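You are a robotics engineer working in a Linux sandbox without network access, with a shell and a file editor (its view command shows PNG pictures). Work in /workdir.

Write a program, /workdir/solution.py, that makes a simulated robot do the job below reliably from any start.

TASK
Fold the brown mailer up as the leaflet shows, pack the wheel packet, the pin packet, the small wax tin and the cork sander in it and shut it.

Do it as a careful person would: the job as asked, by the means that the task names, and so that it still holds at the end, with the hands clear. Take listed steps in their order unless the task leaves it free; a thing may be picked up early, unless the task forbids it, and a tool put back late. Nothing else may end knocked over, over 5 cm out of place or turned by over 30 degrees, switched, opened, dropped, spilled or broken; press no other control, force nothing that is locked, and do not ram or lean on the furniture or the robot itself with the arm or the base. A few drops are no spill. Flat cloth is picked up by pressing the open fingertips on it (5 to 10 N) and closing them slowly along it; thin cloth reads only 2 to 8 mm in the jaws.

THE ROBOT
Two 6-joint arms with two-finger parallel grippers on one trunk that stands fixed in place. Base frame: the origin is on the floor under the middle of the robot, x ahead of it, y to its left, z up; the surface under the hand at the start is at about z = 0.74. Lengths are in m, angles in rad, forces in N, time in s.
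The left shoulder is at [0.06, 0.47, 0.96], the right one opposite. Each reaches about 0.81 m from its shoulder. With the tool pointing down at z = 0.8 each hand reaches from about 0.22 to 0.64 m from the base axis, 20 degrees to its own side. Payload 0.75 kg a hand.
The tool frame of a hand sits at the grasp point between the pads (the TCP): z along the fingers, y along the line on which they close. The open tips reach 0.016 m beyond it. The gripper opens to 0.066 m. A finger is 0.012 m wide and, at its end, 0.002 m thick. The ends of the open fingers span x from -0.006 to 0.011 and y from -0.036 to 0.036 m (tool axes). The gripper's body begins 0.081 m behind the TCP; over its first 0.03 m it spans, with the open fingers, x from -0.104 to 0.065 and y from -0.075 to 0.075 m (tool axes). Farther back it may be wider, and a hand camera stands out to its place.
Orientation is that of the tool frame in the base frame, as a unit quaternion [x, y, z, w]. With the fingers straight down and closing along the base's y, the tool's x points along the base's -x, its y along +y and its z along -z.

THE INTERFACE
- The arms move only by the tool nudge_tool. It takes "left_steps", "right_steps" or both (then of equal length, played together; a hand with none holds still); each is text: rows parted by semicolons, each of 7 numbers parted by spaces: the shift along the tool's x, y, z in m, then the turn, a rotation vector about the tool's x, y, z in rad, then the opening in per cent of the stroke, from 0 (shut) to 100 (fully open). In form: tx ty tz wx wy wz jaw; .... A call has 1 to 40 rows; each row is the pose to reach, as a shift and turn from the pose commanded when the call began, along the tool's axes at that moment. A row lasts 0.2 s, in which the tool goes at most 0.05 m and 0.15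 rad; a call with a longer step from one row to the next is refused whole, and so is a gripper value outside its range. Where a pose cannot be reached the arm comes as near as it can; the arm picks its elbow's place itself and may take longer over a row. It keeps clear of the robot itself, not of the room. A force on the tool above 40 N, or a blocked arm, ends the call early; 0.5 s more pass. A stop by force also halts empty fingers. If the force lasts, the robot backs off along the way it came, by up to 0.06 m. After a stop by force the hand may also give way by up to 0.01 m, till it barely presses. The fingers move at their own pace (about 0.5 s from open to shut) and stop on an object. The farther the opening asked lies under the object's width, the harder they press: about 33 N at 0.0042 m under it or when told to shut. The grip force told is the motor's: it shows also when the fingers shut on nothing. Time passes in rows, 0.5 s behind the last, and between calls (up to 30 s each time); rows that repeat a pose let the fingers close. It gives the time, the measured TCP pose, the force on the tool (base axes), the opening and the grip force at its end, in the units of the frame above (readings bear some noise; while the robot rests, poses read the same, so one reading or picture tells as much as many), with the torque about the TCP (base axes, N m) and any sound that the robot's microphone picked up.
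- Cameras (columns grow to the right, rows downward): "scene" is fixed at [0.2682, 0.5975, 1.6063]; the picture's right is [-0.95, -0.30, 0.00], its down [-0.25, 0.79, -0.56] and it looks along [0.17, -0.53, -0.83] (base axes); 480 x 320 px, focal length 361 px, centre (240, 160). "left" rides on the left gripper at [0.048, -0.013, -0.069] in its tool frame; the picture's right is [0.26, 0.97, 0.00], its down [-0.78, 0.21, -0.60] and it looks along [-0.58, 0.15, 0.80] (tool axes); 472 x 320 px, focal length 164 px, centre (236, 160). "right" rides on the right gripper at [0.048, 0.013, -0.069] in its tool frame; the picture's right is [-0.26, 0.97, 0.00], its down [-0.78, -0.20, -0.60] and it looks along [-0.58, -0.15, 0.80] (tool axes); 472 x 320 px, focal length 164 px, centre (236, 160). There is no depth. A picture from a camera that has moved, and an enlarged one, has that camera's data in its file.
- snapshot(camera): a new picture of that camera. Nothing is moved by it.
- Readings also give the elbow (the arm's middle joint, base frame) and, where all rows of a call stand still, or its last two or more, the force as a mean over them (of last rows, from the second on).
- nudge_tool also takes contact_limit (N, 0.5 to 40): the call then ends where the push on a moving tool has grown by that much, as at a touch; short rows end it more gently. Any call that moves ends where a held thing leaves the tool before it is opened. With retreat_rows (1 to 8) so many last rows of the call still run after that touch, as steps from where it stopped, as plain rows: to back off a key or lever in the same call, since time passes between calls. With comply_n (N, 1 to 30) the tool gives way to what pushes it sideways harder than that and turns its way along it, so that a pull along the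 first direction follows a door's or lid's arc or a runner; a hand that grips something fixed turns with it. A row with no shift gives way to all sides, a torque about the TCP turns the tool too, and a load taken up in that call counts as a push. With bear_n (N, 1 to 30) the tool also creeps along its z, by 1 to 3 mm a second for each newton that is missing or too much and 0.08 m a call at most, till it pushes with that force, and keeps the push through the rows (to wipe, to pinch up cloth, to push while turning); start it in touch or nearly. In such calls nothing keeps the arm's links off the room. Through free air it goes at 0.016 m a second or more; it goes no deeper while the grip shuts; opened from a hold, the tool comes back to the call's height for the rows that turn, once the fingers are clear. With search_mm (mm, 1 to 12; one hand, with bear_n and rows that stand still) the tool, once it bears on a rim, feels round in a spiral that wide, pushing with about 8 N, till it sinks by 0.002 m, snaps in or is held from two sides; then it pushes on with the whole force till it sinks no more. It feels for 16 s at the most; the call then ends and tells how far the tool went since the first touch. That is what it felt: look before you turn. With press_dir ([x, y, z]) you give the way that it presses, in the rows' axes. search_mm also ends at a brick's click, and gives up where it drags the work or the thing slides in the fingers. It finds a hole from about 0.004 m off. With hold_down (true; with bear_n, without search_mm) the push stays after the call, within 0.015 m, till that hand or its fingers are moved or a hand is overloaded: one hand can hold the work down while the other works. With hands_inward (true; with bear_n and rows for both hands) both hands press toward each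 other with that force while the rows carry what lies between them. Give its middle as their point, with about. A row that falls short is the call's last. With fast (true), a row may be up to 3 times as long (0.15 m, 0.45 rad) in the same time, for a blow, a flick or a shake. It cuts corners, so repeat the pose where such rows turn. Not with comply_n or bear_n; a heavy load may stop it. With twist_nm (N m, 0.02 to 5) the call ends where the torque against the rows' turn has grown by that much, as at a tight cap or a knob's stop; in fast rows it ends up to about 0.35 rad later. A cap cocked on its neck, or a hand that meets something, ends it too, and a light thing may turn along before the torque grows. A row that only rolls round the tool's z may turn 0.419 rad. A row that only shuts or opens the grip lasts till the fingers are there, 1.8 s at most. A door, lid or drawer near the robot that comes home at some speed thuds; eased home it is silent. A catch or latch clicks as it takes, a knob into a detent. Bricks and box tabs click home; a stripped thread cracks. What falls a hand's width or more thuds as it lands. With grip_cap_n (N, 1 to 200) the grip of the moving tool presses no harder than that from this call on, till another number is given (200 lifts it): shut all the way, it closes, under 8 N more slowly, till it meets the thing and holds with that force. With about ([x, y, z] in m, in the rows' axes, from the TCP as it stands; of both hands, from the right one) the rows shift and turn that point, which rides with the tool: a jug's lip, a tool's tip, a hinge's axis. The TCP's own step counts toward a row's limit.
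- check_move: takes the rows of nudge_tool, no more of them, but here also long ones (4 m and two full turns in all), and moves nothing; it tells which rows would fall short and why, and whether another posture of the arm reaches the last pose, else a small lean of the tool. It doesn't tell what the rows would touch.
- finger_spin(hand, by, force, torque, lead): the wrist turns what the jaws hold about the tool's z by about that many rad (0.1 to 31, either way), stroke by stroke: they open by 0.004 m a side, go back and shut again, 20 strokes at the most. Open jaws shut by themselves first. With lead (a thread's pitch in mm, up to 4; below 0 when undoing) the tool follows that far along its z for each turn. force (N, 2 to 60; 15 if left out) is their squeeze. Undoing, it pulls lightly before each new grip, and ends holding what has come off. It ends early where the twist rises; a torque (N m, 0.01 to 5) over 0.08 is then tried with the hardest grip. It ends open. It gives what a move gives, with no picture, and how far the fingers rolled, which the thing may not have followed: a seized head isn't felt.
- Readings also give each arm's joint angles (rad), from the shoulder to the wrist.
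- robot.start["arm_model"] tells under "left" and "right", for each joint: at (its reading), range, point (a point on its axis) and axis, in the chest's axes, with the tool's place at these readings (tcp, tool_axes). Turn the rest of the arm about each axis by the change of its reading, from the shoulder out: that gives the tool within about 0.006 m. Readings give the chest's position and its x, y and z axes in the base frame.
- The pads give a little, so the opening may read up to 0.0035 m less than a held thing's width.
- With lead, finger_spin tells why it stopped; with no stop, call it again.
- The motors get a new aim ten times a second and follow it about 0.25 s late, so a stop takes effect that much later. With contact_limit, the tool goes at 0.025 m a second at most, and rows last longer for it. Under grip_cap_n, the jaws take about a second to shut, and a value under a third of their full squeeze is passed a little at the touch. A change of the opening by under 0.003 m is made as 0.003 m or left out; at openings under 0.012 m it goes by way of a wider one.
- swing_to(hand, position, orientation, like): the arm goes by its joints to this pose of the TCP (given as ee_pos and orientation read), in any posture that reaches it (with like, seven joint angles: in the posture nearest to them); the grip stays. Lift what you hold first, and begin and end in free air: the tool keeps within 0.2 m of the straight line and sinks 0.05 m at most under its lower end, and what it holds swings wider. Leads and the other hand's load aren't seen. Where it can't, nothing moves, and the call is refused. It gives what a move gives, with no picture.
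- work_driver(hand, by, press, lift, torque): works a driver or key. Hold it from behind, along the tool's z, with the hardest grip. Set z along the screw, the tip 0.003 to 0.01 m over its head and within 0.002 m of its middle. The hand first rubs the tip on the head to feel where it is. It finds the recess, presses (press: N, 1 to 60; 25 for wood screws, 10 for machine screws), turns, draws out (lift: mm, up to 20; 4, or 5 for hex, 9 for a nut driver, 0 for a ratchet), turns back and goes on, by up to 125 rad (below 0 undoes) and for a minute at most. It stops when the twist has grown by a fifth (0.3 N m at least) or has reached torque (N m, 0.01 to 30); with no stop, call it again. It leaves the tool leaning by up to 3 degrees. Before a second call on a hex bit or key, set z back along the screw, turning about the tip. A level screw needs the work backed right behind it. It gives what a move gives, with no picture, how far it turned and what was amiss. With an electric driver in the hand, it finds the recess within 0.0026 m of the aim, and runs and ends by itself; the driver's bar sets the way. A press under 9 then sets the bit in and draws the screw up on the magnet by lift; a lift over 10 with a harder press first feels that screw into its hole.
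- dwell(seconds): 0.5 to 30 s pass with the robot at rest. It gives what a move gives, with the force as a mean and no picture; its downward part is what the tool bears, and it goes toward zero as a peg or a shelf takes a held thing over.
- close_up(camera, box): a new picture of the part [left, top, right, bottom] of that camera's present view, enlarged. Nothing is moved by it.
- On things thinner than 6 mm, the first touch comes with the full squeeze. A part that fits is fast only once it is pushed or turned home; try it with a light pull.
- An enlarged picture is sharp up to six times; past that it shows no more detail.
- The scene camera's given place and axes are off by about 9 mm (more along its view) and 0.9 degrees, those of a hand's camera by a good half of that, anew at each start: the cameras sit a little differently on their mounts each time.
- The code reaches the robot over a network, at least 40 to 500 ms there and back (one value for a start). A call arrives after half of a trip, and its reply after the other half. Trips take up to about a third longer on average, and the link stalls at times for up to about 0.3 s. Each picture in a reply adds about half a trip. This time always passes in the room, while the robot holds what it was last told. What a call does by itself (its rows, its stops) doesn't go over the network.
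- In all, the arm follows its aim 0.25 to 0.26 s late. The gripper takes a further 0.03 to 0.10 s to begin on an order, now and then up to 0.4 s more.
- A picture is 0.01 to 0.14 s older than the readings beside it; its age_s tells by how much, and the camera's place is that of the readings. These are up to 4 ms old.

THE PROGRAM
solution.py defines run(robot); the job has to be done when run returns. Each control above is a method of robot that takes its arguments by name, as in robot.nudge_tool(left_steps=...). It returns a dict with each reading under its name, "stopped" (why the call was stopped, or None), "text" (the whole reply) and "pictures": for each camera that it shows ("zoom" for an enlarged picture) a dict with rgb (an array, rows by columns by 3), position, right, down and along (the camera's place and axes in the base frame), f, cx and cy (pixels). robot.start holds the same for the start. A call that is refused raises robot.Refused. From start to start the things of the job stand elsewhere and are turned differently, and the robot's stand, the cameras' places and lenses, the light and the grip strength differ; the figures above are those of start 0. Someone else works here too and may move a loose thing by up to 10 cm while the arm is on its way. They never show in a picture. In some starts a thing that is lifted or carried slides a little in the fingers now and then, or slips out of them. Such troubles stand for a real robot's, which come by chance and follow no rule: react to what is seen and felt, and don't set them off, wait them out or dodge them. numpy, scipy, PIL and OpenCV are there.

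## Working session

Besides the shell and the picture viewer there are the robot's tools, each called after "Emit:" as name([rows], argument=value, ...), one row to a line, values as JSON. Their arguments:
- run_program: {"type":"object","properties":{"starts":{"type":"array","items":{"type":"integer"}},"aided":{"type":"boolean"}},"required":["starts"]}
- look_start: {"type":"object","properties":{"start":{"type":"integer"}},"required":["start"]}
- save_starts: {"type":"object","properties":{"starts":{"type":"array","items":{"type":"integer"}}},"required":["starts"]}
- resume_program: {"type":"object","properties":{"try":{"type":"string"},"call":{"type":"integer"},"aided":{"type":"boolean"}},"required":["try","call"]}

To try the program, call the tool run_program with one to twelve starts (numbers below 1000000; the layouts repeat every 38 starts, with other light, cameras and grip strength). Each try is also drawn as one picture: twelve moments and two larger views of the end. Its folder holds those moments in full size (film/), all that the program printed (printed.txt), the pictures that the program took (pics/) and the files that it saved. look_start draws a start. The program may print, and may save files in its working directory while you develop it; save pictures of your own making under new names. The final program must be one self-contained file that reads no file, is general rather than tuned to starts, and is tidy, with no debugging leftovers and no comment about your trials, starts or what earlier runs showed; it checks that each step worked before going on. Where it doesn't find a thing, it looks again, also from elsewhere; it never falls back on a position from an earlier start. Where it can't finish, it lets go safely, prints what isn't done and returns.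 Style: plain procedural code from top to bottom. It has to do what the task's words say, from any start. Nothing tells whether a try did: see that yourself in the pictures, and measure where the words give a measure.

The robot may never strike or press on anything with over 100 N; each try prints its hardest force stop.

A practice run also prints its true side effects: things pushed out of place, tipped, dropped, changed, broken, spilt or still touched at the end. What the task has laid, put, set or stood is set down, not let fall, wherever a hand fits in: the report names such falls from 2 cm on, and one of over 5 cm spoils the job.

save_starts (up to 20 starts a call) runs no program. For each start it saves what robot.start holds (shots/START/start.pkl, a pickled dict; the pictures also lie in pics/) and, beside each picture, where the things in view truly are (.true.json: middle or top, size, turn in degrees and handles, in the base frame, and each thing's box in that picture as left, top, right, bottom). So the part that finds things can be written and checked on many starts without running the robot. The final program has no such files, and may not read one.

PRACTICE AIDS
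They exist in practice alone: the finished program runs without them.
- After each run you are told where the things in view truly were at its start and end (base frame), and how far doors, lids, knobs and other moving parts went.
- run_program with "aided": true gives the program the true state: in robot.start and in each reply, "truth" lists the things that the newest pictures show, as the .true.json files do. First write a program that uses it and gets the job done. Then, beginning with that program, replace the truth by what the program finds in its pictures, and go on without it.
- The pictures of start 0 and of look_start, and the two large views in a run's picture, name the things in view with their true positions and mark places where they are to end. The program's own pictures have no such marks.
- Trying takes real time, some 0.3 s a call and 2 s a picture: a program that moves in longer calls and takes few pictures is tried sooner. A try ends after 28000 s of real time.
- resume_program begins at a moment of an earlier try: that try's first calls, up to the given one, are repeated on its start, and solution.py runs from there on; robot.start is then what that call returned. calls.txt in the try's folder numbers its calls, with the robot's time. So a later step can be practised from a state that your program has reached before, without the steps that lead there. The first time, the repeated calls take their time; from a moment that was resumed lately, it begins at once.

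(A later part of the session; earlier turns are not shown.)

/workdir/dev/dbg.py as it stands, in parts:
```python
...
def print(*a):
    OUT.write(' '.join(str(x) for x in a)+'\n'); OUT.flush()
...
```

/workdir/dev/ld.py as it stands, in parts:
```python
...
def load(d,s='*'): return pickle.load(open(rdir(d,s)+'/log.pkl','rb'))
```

```bash
cd /workdir/dev; cat flatfit.py ld.py mock.py x.sh b.sh clear.py sheet.py
```

```text
import sys; sys.path.insert(0,'/tmp'); sys.path.insert(0,'/workdir/dev')
from ld import *
from lib import *
from scipy.ndimage import map_coordinates
def samples():
    P=[];N=[]
    polys=[np.array(p[3],float) for p in PANELS.values()]
    for poly in polys+[np.array(s,float) for s in SLOTS]:
        slot=len(poly)==4 and abs(abs(poly[0,0])-86.5)<3 and abs(poly[:,1]).max()<45
        for a,b in zip(poly,np.roll(poly,-1,0)):
            l=np.linalg.norm(b-a); d=(b-a)/l; n=np.array([d[1],-d[0]])
            k=int(l/2.5)
            for t in (np.arange(k)+.5)/max(k,1):
                p=a+(b-a)*t
                if abs(p[0])>213 and 17<abs(p[1])<42: continue
                if slot or not any(cv2.pointPolygonTest(q.astype(np.float32),tuple(p+n*1.),False)>=0 for q in polys): P.append([*p,3]);N.append([*n,0])
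    return np.array(P),np.array(N)
PS,NS=samples()
def cam(pic,x):
    R=rotv(x[3:]); q=dict(pic); q['position']=pic['position']+x[:3]
    for k in('right','down','along'): q[k]=R@pic[k]
    return q
def fit(pic,c,B):
    rgb=pic['rgb'].astype(np.float32); red=cv2.GaussianBlur(rgb,(0,0),.6)
    ch=np.log((red[...,0]+8)/(red[...,1]+8)); lum=np.sqrt(red[...,0])
    dark=cv2.morphologyEx((red.max(2)<75).astype(np.uint8),cv2.MORPH_OPEN,np.ones((7,7))); dark=cv2.dilate(dark,np.ones((7,7)))
    x=np.zeros(6); Pw=c+PS@B.T/1000; Nw=NS@B.T/1000
    for rng in (25,25,18,18,12,8,5,3,2,2):
        q=cam(pic,x); p=project(q,Pw); t=project(q,Pw+np.cross(Nw,[0,0,1])*.3)-p; n=np.stack([t[:,1],-t[:,0]],1); n/=np.linalg.norm(n,axis=1)[:,None]
        n*=np.sign(((project(q,Pw+Nw*.3)-p)*n).sum(1))[:,None]
        ok=((Pw-q['position'])@q['along']>.03)&(p[:,0]>3)&(p[:,0]<469)&(p[:,1]>3)&(p[:,1]<317)
        s=np.arange(-rng-1,rng+1.01,.25); xy=p[:,None]+n[:,None]*s[None,:,None]-.5
        f=lambda im:map_coordinates(im,[xy[...,1],xy[...,0]],order=1,mode='nearest')
        v=f(ch)*12 if rng>6 else f(lum); g=v[:,:-4]-v[:,4:]; g[f(dark)[:,2:-2]>0]=0
        k=g.argmax(1); gm=g.max(1); ok&=(gm>.8)&(k>0)&(k<g.shape[1]-1)
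        w0=np.clip(g-.6*gm[:,None],0,None)*(abs(np.arange(g.shape[1])-k[:,None])<8); d=(w0*s[2:-2]).sum(1)/(w0.sum(1)+1e-9)
        tgt=p+n*d[:,None]
        for it in range(4):
            r0=((project(cam(pic,x),Pw)-tgt)*n).sum(1)[ok]
            J=np.stack([(((project(cam(pic,x+e*1e-5),Pw)-tgt)*n).sum(1)[ok]-r0)/1e-5 for e in np.eye(6)],1)
            sc=max(rng/4,.4); w=1/(1+(r0/sc)**2)/sc**2; Pr=np.diag([1/.01**2]*3+[1/.06**2]*3)*(10 if rng>6 else 1)
            H=J.T@(J*w[:,None])+Pr; x=x-np.linalg.solve(H,J.T@(w*r0)+Pr@x)
    return x,ok.sum(),np.median(abs(r0)) if len(r0) else 9,np.sqrt(np.diag(np.linalg.inv(H)))
def truepose(th):
    from scipy.optimize import least_squares
    nm={'':(0,0),' right outer wall':(122.6,0),' right wall top':(154.8,0),' right inner wall':(186.8,0),' right back ear':(114.8,84.2),' right front ear':(114.8,-84.2),' back wall':(0,85.7),' front wall':(0,-85.1),' right lid wing':(103.2,170.5),' lid':(0,169.6),' tuck flap':(0,249.8)}
    for k in list(nm):
        if 'right' in k: nm[k.replace('right','left')]=(-nm[k][0],nm[k][1])
    A=np.array([nm[k] for k in nm if 'brown mailer'+k in th])/1000; Bp=np.array([th['brown mailer'+k]['centre'][:2] for k in nm if 'brown mailer'+k in th])
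    a=A-A.mean(0);b=Bp-Bp.mean(0); y=np.arctan2((a[:,0]*b[:,1]-a[:,1]*b[:,0]).sum(),(a*b).sum()); B=rotv([0,0,y])
    return np.array([*(Bp.mean(0)-B[:2,:2]@A.mean(0)),.74]),B
if __name__=='__main__':
  data={}
  for st in (0,36):
    L=load(10,st); th={}
    for n,a,r in L:
        for t in r.get('truth',[]): th[t['name']]=t
    c,B=truepose(th); rows=[]; ims=[]
    for i,(n,a,r) in enumerate(L):
        if n=='snapshot' and a['camera']!='scene':
            h=a['camera']; pic=r['pictures'][h]; pr=L[i-1][2]
            x,k,med,sd=fit(pic,c,B)
            p=np.array(pr[h+'_ee_pos']);R=Rot.from_quat(pr[h+'_orientation']).as_matrix()
            q=cam(pic,x); Rc=rotv(x[3:]); tp=p+TIP*R[:,2]; dt=q['position']+Rc@(tp-pic['position'])-tp
            rows.append(dict(h=h,x=x,k=k,med=med,sd=sd,p=p,R=R,q=np.delete(pr[h+'_joint angles'],2),pic={k:v for k,v in pic.items() if k!='rgb'},dt=dt))
            im=pic['rgb'].copy()
            for u in project(q,c+PS@B.T/1000):
                if abs(u).max()<999: cv2.circle(im,(int(u[0]),int(u[1])),1,(255,0,255),-1)
            ims.append(im)
            if st==36 and len(rows)%2: print(h[0],k,'%.2f'%med,'tip err',np.round(dt*1000,1),'rot',np.round(np.degrees(x[3:]),1),'q',np.round(rows[-1]['q'],1))
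    data[st]=rows
  pickle.dump(data,open('/tmp/cal.pkl','wb'))
  cv2.imwrite('/tmp/v.png',cv2.resize(np.vstack([np.hstack(ims[i:i+4]) for i in (0,4,28)]),None,fx=.75,fy=.75,interpolation=cv2.INTER_AREA)[...,::-1])
import pickle,glob,sys
def rdir(d,s='*'):
    if d=='last': return sorted(glob.glob('/workdir/runs/*_start%s'%s))[-1]
    return glob.glob('/workdir/runs/%03d_start%s'%(int(d),s))[0]
def load(d,s='*'): return pickle.load(open(rdir(d,s)+'/log.pkl','rb'))
"""ideal robot for dry runs: python3 dev/mock.py START [run call]"""
import sys,os,pickle,json,runpy,glob,numpy as np
from scipy.spatial.transform import Rotation as Rot
sys.path.insert(0,'/workdir/dev')
K={}; exec(open('/workdir/dev/head.py').read()+open('/workdir/dev/kin.py').read(),K)
from clear import hand
from functools import lru_cache
from matplotlib_free import inside_dist
@lru_cache(None)
def cloud(gap):
    H=hand(gap); H={k:(v[v[:,2]<-28] if k[0]=='f' else v) for k,v in H.items()}
    H={k:v[np.unique(np.round(v/7).astype(int),axis=0,return_index=True)[1]] for k,v in H.items()}
    return np.concatenate(list(H.values())),np.concatenate([[k]*len(v) for k,v in H.items()])
def hits(G,P,R,gap,elbow=None,lim=5):
    S=G['S']
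    if 'angles' not in S or 'c' not in S or 'carry' in where() or 'grip' in where(): return {}
    X,nm=cloud(int(gap/4)*4); X=X@(S['B'].T@R).T+S['B'].T@(P-S['c'])*1000; out={}
    if elbow is not None:
        a=S['B'].T@(P-R[:,2]*.216-S['c'])*1000; b=S['B'].T@(elbow-S['c'])*1000; d=(b-a)/np.linalg.norm(b-a); e=np.cross(d,[0,0,1]); e/=np.linalg.norm(e); f=np.cross(d,e)
        A=np.array([a+d*s+42*(e*np.cos(t)+f*np.sin(t)) for s in range(-30,300,9) for t in np.arange(0,6.28,.25)])
        X=np.r_[X,A]; nm=np.r_[nm,['arm']*len(A)]
    if X[:,2].min()>290: return {}
    for n,(Rn,t) in G['fold'](S['angles']).items():
        L=(X-t)@Rn; i=np.where(np.abs(L[:,2]-1.5)<1.5+lim)[0]
        if not len(i): continue
        d=np.hypot(inside_dist(n,G['PANELS'][n][3],L[i,:2]),np.maximum(np.abs(L[i,2]-1.5)-2.5,0))
        if d.min()<lim: out[nm[i[d.argmin()]]+'/'+n]=round(float(d.min()))
    return out
class Refused(Exception): pass
def where():
    import traceback
    return '>'.join(f.name for f in traceback.extract_stack() if f.filename.endswith('solution.py') and f.name not in('run','play','call'))
def landing(h):
    f=sys._getframe()
    while f:
        if f.f_code.co_name=='land' and f.f_locals['h']==h: return f.f_locals['P'][2]+.002*(h=='right')-.002
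        f=f.f_back
    return .741
class Robot:
    Refused=Refused
    def __init__(s,st):
        s.start=pickle.load(open(f'/workdir/shots/{st}/start.pkl','rb'))
        th={}
        for c in ['scene','left','right']:
            for t in json.load(open(f'/workdir/shots/{st}/pics/000_{c}.true.json'))['things']: th[t['name']]=t
        for n in 'left outer wall,left inner wall,left wall top,right outer wall,right inner wall,right wall top,front wall,back wall,lid,tuck flap,left lid wing,right lid wing,left front ear,left back ear,right front ear,right back ear'.split(','):
            th['brown mailer '+n]={'name':'brown mailer '+n,'now':20.,'centre':[0,0,0],'pivot':[0,0,0]}
        if os.environ.get('BOX'):
            x,y,a=map(float,os.environ['BOX'].split(',')); th['brown mailer'].update(centre=[x,y,.741],yaw=a)
        s.start['truth']=s.truth=list(th.values())
        s.a={h:[np.array(s.start[h+'_ee_pos']),Rot.from_quat(s.start[h+'_orientation']).as_matrix(),100] for h in('left','right')}
        s.t=0; s.n=0; s.bad=0
    def rep(s,**k):
        s.n+=1
        r={'stopped':None,'text':'','t':s.t,'pictures':{},'truth':s.truth}
        for h,(p,R,j) in s.a.items():
            q=K['joints'](h,p,R); q=np.zeros(6) if q is None else q
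            r.update({h+'_ee_pos':list(p),h+'_orientation':list(Rot.from_matrix(R).as_quat()),h+"_ft_force":[0,0,20*((K['pose_of'](h,q+s.G['S'][h]['off'])[0]+.016*R[:,2])[2]<landing(h))],h+'_wrist_torque':[0,0,0],h+'_finger_gap':max(j*.00066,.002),h+'_finger_force':0,h+'_joint angles':list(np.insert(q,2,0))})
        r.update(k); return r
    def nudge_tool(s,left_steps=None,right_steps=None,**o):
        stop=None
        for h,st in(('left',left_steps),('right',right_steps)):
            if not st: continue
            rows=np.array([[float(x) for x in r.split()] for r in st.split(';')]); assert len(rows)<=40
            p0,R0,_=s.a[h]; p,R=p0,R0; q0=K['joints'](h,p,R); bad=set(); near={}
            for r in rows:
                p1=p0+R0@r[:3]; R1=R0@Rot.from_rotvec(r[3:6]).as_matrix()
                assert np.linalg.norm(p1-p)<.0501 and Rot.from_matrix(R.T@R1).magnitude()<.1501 and 0<=r[6]<=100
                p,R=p1,R1; q=K['joints'](h,p,R)
                if q is None: bad.add('reach')
                else:
                    if q[4]<.22: bad.add('singular')
                    if q[4]>2.15 or abs(q[3])>3 or abs(q[5])>3 or q[1]>1.2 or q[2]>3.05 or q[1]<-1.8: bad.add('limit')
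                    if q0 is not None and abs(q-q0).max()>.4: bad.add('jump')
                q0=q; TP,TR=K['pose_of'](h,q+s.G['S'][h]['off']) if q is not None else (p,R)
                for c in [(x,y,z) for x,y,z in [(-.11,.02,-.125),(-.11,-.02,-.125),(-.1,.02,-.097),(-.1,-.02,-.097),(.065,0,-.08),(.02,.075,-.074),(.02,-.075,-.074),(-.018,.075,-.074),(-.018,-.075,-.074),(0,.04,-.2),(0,-.04,-.2),(.04,0,-.2),(-.04,0,-.2)]]:
                    w=TP+TR@c
                    if w[2]<.744: bad.add('table')
                    if w[2]<.845 and w[0]<.185: bad.add('platform')
                for k,v in hits(s.G,TP+TR@[.0025,0,.016],TR,r[6]*.66,None if q is None else K['shoulder'](h)+.3059*(K['rotv']([0,0,-K['SIDE'][h]*q[0]])@K['rotv']([0,q[1]+.1962,0]))[:,2]).items(): near[k]=min(v,near.get(k,9))
                if 'contact_limit' in o and (p+.016*R[:,2])[2]<.741: stop='touch'; break
            if near: bad.add(' '.join('%s=%d'%k for k in near.items()))
            if bad and s.bad<int(os.environ.get('N',12)): s.bad+=1; print('call',s.n+1,h,where(),*bad,np.round(p,2),q if q is None else np.round(q,1))
            s.a[h]=[p,R,rows[-1,6]]; s.t+=.2*len(rows)+.8
        return s.rep(stopped=stop)
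    def swing_to(s,hand,position,orientation,**o):
        s.a[hand][:2]=np.array(position),Rot.from_quat(orientation).as_matrix(); return s.rep()
    def dwell(s,seconds): s.t+=seconds; return s.rep()
    def snapshot(s,camera): return s.rep(pictures={camera:s.start['pictures'][camera]})
    def close_up(s,camera,box): return s.rep(pictures={'zoom':s.start['pictures'][camera]})
if __name__=='__main__':
    os.makedirs('/tmp/mock',exist_ok=True); os.chdir('/tmp/mock')
    for st in sys.argv[1:]:
        r=Robot(int(st)); r.G={}; exec(compile(open('/workdir/solution.py').read(),'/workdir/solution.py','exec'),r.G); r.G['run'](r); print('ok',st,r.n,'calls',round(r.t),'s')
#!/bin/bash
cd /workdir; dev/b.sh head.py kin.py arm.py model.py view.py dbg.py exph.py moves.py fold2.py steps.py lid.py exp.py && python3 dev/mock.py ${1:-36}
#!/bin/bash
cd /workdir; cat "${@/#/dev/}" > solution.py; python3 -m py_compile solution.py
"""clearance of the hand model to table and panels, mm, mailer frame"""
import numpy as np,cv2
def _box(x,y,d,n=4):
    g=np.stack(np.meshgrid(*[np.linspace(a,b,max(2,int(abs(b-a)/n)+1)) for a,b in(x,y,d)]),-1).reshape(-1,3); return g
def hand(gap):
    parts={}
    for s,nm in((1,'f+'),(-1,'f-')):
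        P=[]
        for d in np.arange(0,90,2.):
            w=5.5+min(d,70)*.307; yi=gap/2+.096*d; yo=gap/2+min(2+.4*d,26)
            P+=[(x,s*y,d) for x in np.linspace(-w,w,7) for y in np.linspace(yi,yo,3)]
        parts[nm]=np.array(P)
    o=np.array([2.5,0,0])
    parts['rail']=_box((-18,20),(-75,75),(90,115))-o; parts['cam']=_box((20,65),(-23,-3),(88,110))-o
    parts['motor']=_box((-60,22),(-22,22),(115,150),6)-o; parts['lump']=_box((-110,-60),(-21,21),(113,155),6)-o; parts['wrist']=_box((-33,33),(-33,33),(150,250),10)-o
    return {k:v*[1,1,-1] for k,v in parts.items()}
def check(G,P,R,gap,angles,skip=(),lim=8,tag=''):
    S=G['S']; p=S['B'].T@(P-S['c'])*1000; M=S['B'].T@R; F=G['fold'](angles); out=[]
    for k,v in hand(gap).items():
        X=v@M.T+p
        if X[:,2].min()<lim: out.append('%s/table %.0f'%(k,X[:,2].min()))
        Wd=X@S['B'].T/1000+S['c']; m=np.maximum(Wd[:,0]-.175,Wd[:,2]-.83).min()*1000
        if m<25: out.append('%s/platform %.0f'%(k,m))
        if Wd[:,0].max()>.6: out.append('%s/x %.3f'%(k,Wd[:,0].max()))
        for n,(Rn,t) in F.items():
            if n in skip and k[0]=='f': continue
            L=(X-t)@Rn; dz=np.maximum(np.abs(L[:,2]-1.5)-1.5,0); i=np.where(dz<lim)[0]
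            if not len(i): continue
            c=np.array(G['PANELS'][n][3],'f4'); lo,hi=c.min(0)-lim,c.max(0)+lim; i=i[((L[i,:2]>lo)&(L[i,:2]<hi)).all(1)]
            if not len(i): continue
            d=min(np.hypot(max(-cv2.pointPolygonTest(c,(float(L[j,0]),float(L[j,1])),True),0),dz[j]) for j in i)
            if d<lim: out.append('%s/%s %.0f'%(k,n,d))
    q=G['reading_for']('left',P,R)
    print(tag,'q',None if q is None else np.round(q,1),*out)
def load(c=(.42,.36),yaw=-90):
    G={}; exec(''.join(open('/workdir/dev/'+f+'.py').read() for f in 'head kin arm model view exph moves fold2 steps lid'.split()),G)
    G['S'].update(c=np.array([*c,.74]),B=G['rotv']([0,0,np.radians(yaw)]),left=dict(off=np.zeros(6),bias=np.zeros(3)),right=dict(off=np.zeros(6),bias=np.zeros(3)))
    return G
import sys,glob
from PIL import Image,ImageDraw
d=sys.argv[1]
if d=='last': d=sorted(glob.glob('/workdir/runs/*'))[-1]
elif not d.startswith('/'): d=glob.glob('/workdir/runs/%s_*'%d)[0]
pat=sys.argv[2] if len(sys.argv)>2 else '*'
fs=sorted(f for f in glob.glob(d+'/pics/%s.png'%pat) if '/000_' not in f)
if len(sys.argv)>3: fs=eval('fs[%s]'%sys.argv[3])
n=int(sys.argv[4]) if len(sys.argv)>4 else 3
s=float(sys.argv[5]) if len(sys.argv)>5 else 1
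w,h=int(480*s),int(320*s)
W=Image.new('RGB',(w*n,h*((len(fs)+n-1)//n)))
for i,f in enumerate(fs):
    im=Image.open(f).convert('RGB'); im=im.resize((int(im.width*s),int(im.height*s)),Image.LANCZOS); ImageDraw.Draw(im).text((2,2),f.split('/')[-1][:-4],fill=(255,255,0))
    W.paste(im,(w*(i%n),h*(i//n)))
W.save('/tmp/v.png'); print(d,len(fs))
```

```bash
cd /workdir; ls runs | tail -8; cat runs/064_start7/out.txt; ls runs/064_start7/pics | head -80; python3 dev/sheet.py /workdir/runs/064_start9 '*' : 5 0.7
```

```text
062_start36
063_start36
064_start12
064_start26
064_start28
064_start36
064_start7
064_start9
skip right (-30, 40, 0.26, -30)
skip right (0, 28, 0.17, 0)
000_left.json
000_left.png
000_right.json
000_right.png
000_scene.json
000_scene.png
007_scene.json
007_scene.png
010_left.json
010_left.png
014_left.json
014_left.png
018_left.json
018_left.png
022_left.json
022_left.png
026_left.json
026_left.png
030_left.json
030_left.png
034_left.json
034_left.png
037_left.json
037_left.png
041_left.json
041_left.png
045_left.json
045_left.png
052_right.json
052_right.png
056_right.json
056_right.png
060_right.json
060_right.png
066_right.json
066_right.png
069_right.json
069_right.png
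074_right.json
074_right.png
078_right.json
078_right.png
083_right.json
083_right.png
086_right.json
086_right.png
090_right.json
090_right.png
093_right.json
093_right.png
/workdir/runs/064_start9 23
```

View /tmp/v.png

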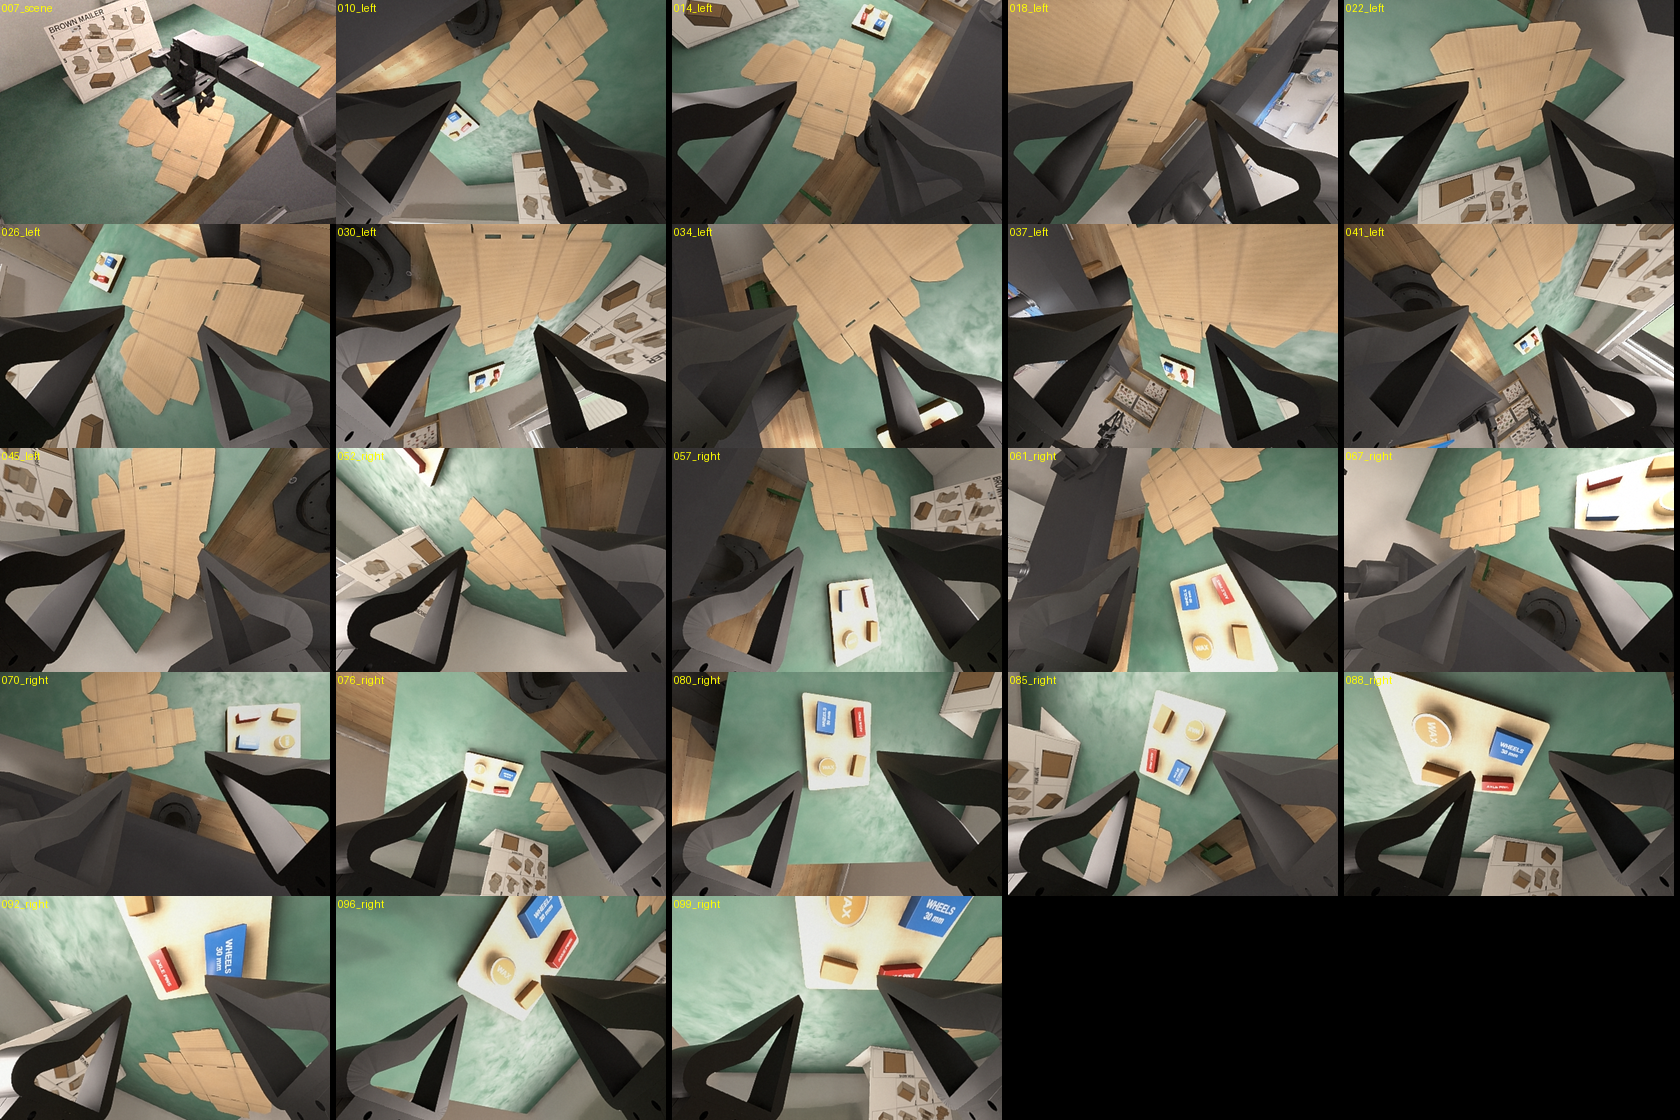

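```bash
cd /workdir; cat > /tmp/t1.py <<'E'
import sys; sys.path.insert(0,'/workdir/dev')
from ld import *
import numpy as np, cv2
L=load(64,9)
for n,a,r in L[:14]:
    print(n,{k:v for k,v in a.items() if 'steps' not in k},[k for k in r if k not in('text',)][:30] if n in('snapshot','start') else '')
r=[r for n,a,r in L if n=='snapshot'][1]
p=r['pictures']['left']; print({k:v for k,v in p.items() if k!='rgb'}); print(r['text'])
print([ (k,v) for k,v in L[9][2].items() if k.startswith('left')])
# colour statistics
ims=[]
for st in (7,9,12,26,28,36):
    L=load(64,st); P=[r['pictures'] for n,a,r in L if n=='snapshot']
    row=[]
    for pp in (P[0],P[2],P[11]):
        rgb=list(pp.values())[0]['rgb'][:,:472].astype(np.float32)
        b=cv2.GaussianBlur(rgb,(0,0),1)
        t=np.log((b[...,0]+8)/(b[...,1]+8))
        row+= [rgb.astype(np.uint8), cv2.applyColorMap(np.clip(128+t*250,0,255).astype(np.uint8),cv2.COLORMAP_JET)[...,::-1]]
    ims.append(np.hstack(row))
cv2.imwrite('/tmp/v.png',cv2.resize(np.vstack(ims),None,fx=.6,fy=.6,interpolation=cv2.INTER_AREA)[...,::-1])
E
python3 /tmp/t1.py
```

```text
start {} ['stopped', 't', 'left_ee_pos', 'left_orientation', 'left_ft_force', 'left_wrist_torque', 'left_finger_gap', 'left_finger_force', 'left_joint angles', 'left_elbow', 'right_ee_pos', 'right_orientation', 'right_ft_force', 'right_wrist_torque', 'right_finger_gap', 'right_finger_force', 'right_joint angles', 'right_elbow', 'chest position', 'chest axes', 'truth', 'pictures', 'arm_model']
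dwell {'seconds': 0.5} 
swing_to {'hand': 'left', 'position': [0.3433, 0.2387, 1.0665], 'orientation': [0.0009999870002534946, 0.9999870002534945, 0.002999961000760484, -0.0039999480010139785]} 
swing_to {'hand': 'right', 'position': [0.2761, -0.0884, 1.0531], 'orientation': [0.0, 0.9999795006303535, -0.004999897503151767, -0.0039999180025214135]} 
nudge_tool {} 
nudge_tool {} 
snapshot {'camera': 'scene'} ['stopped', 'taken', 'truth', 'pictures', 'state']
nudge_tool {} 
dwell {'seconds': 0.5} 
snapshot {'camera': 'left'} ['stopped', 'taken', 'truth', 'pictures', 'state', 'tag']
nudge_tool {} 
dwell {'seconds': 0.5} 
snapshot {'camera': 'left'} ['stopped', 'taken', 'truth', 'pictures', 'state', 'tag']
nudge_tool {} 
{'position': array([0.2845, 0.2789, 1.1412]), 'right': array([ 0.4509,  0.8901, -0.0673]), 'down': array([ 0.7542, -0.3395,  0.562 ]), 'along': array([ 0.4774, -0.3042, -0.8243]), 'f': 163.7, 'cx': 236.0, 'cy': 160.0, 'age_s': 0.036}
taken
[]
```

View /tmp/v.png

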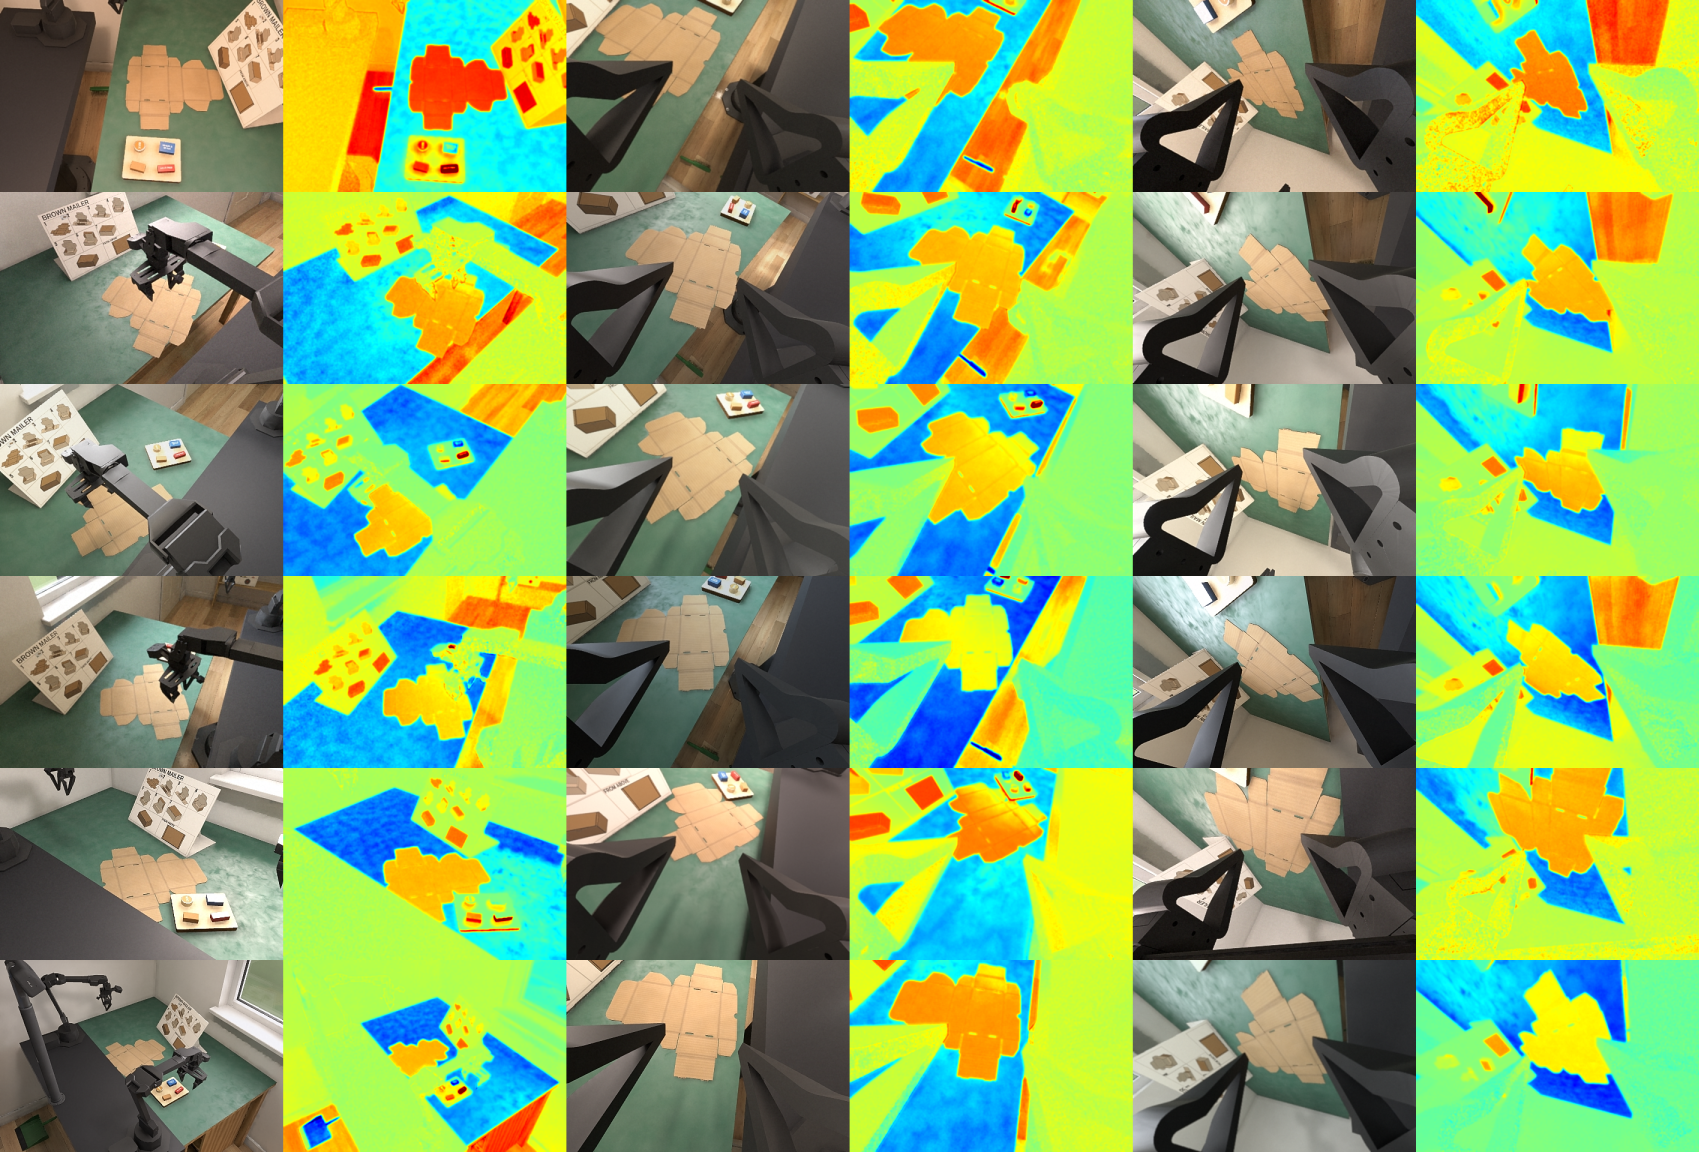

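```bash
cd /workdir; cat > /tmp/t2.py <<'E'
import sys; sys.path.insert(0,'/workdir/dev')
from ld import *
import numpy as np, cv2
np.set_printoptions(precision=2,suppress=True,linewidth=200)
ims=[]
for st in (7,9,12,26,28,36):
    L=load(64,st)
    for h in ('left','right'):
        P=[r['pictures'][h]['rgb'].astype(np.float32) for n,a,r in L if n=='snapshot' and h in r['pictures']]
        B=np.array([cv2.GaussianBlur(p,(0,0),1) for p in P])
        t=np.log((B[...,0]+4)/(B[...,1]+4))
        if st in(7,28): ims.append(np.clip(t.std(0)*1000,0,255))
        out=[]
        for b,tt in zip(B,t):
            m=np.zeros((320,472),bool); m[200:,:150]=1; m[200:,322:]=1
            m&=b.max(2)>25
            out.append(np.median(tt[m]))
        print(st,h,np.array(out))
cv2.imwrite('/tmp/v.png',np.hstack(ims))
E
python3 /tmp/t2.py
```

```text
7 left [0.11 0.06 0.1  0.07 0.09 0.07 0.05 0.1  0.09 0.09]
7 right [0.09 0.01 0.04 0.08 0.09 0.1  0.05 0.05 0.07 0.08 0.1 ]
9 left [0.07 0.05 0.06 0.05 0.06 0.05 0.05 0.05 0.05 0.06]
9 right [0.06 0.06 0.05 0.06 0.06 0.06 0.06 0.06 0.06 0.07 0.03 0.07]
12 left [0.02 0.02 0.02 0.02 0.02 0.01 0.01 0.02 0.01 0.01]
12 right [0.03 0.07 0.01 0.02 0.03 0.03 0.04 0.02 0.03 0.03 0.03 0.02 0.04]
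26 left [ 0.06 -0.06 -0.04 -0.05 -0.03 -0.03 -0.06 -0.02 -0.05 -0.06]
26 right [ 0.05  0.01 -0.03 -0.01 -0.01  0.04  0.03 -0.02  0.06 -0.02 -0.01  0.  ]
28 left [0.14 0.1  0.12 0.13 0.12 0.13 0.15 0.14 0.12 0.12]
28 right [0.08 0.1  0.09 0.08 0.08 0.08 0.09 0.08 0.09 0.08 0.09 0.06 0.08]
36 left [0.09 0.08 0.09 0.09 0.09 0.09 0.08 0.09 0.09 0.09]
36 right [-0.02 -0.01 -0.02 -0.02 -0.02 -0.02 -0.02 -0.02 -0.02 -0.02 -0.03 -0.06 -0.02][ WARN:0@1.269] global loadsave.cpp:1063 imwrite_ Unsupported depth image for selected encoder is fallbacked to CV_8U.
```

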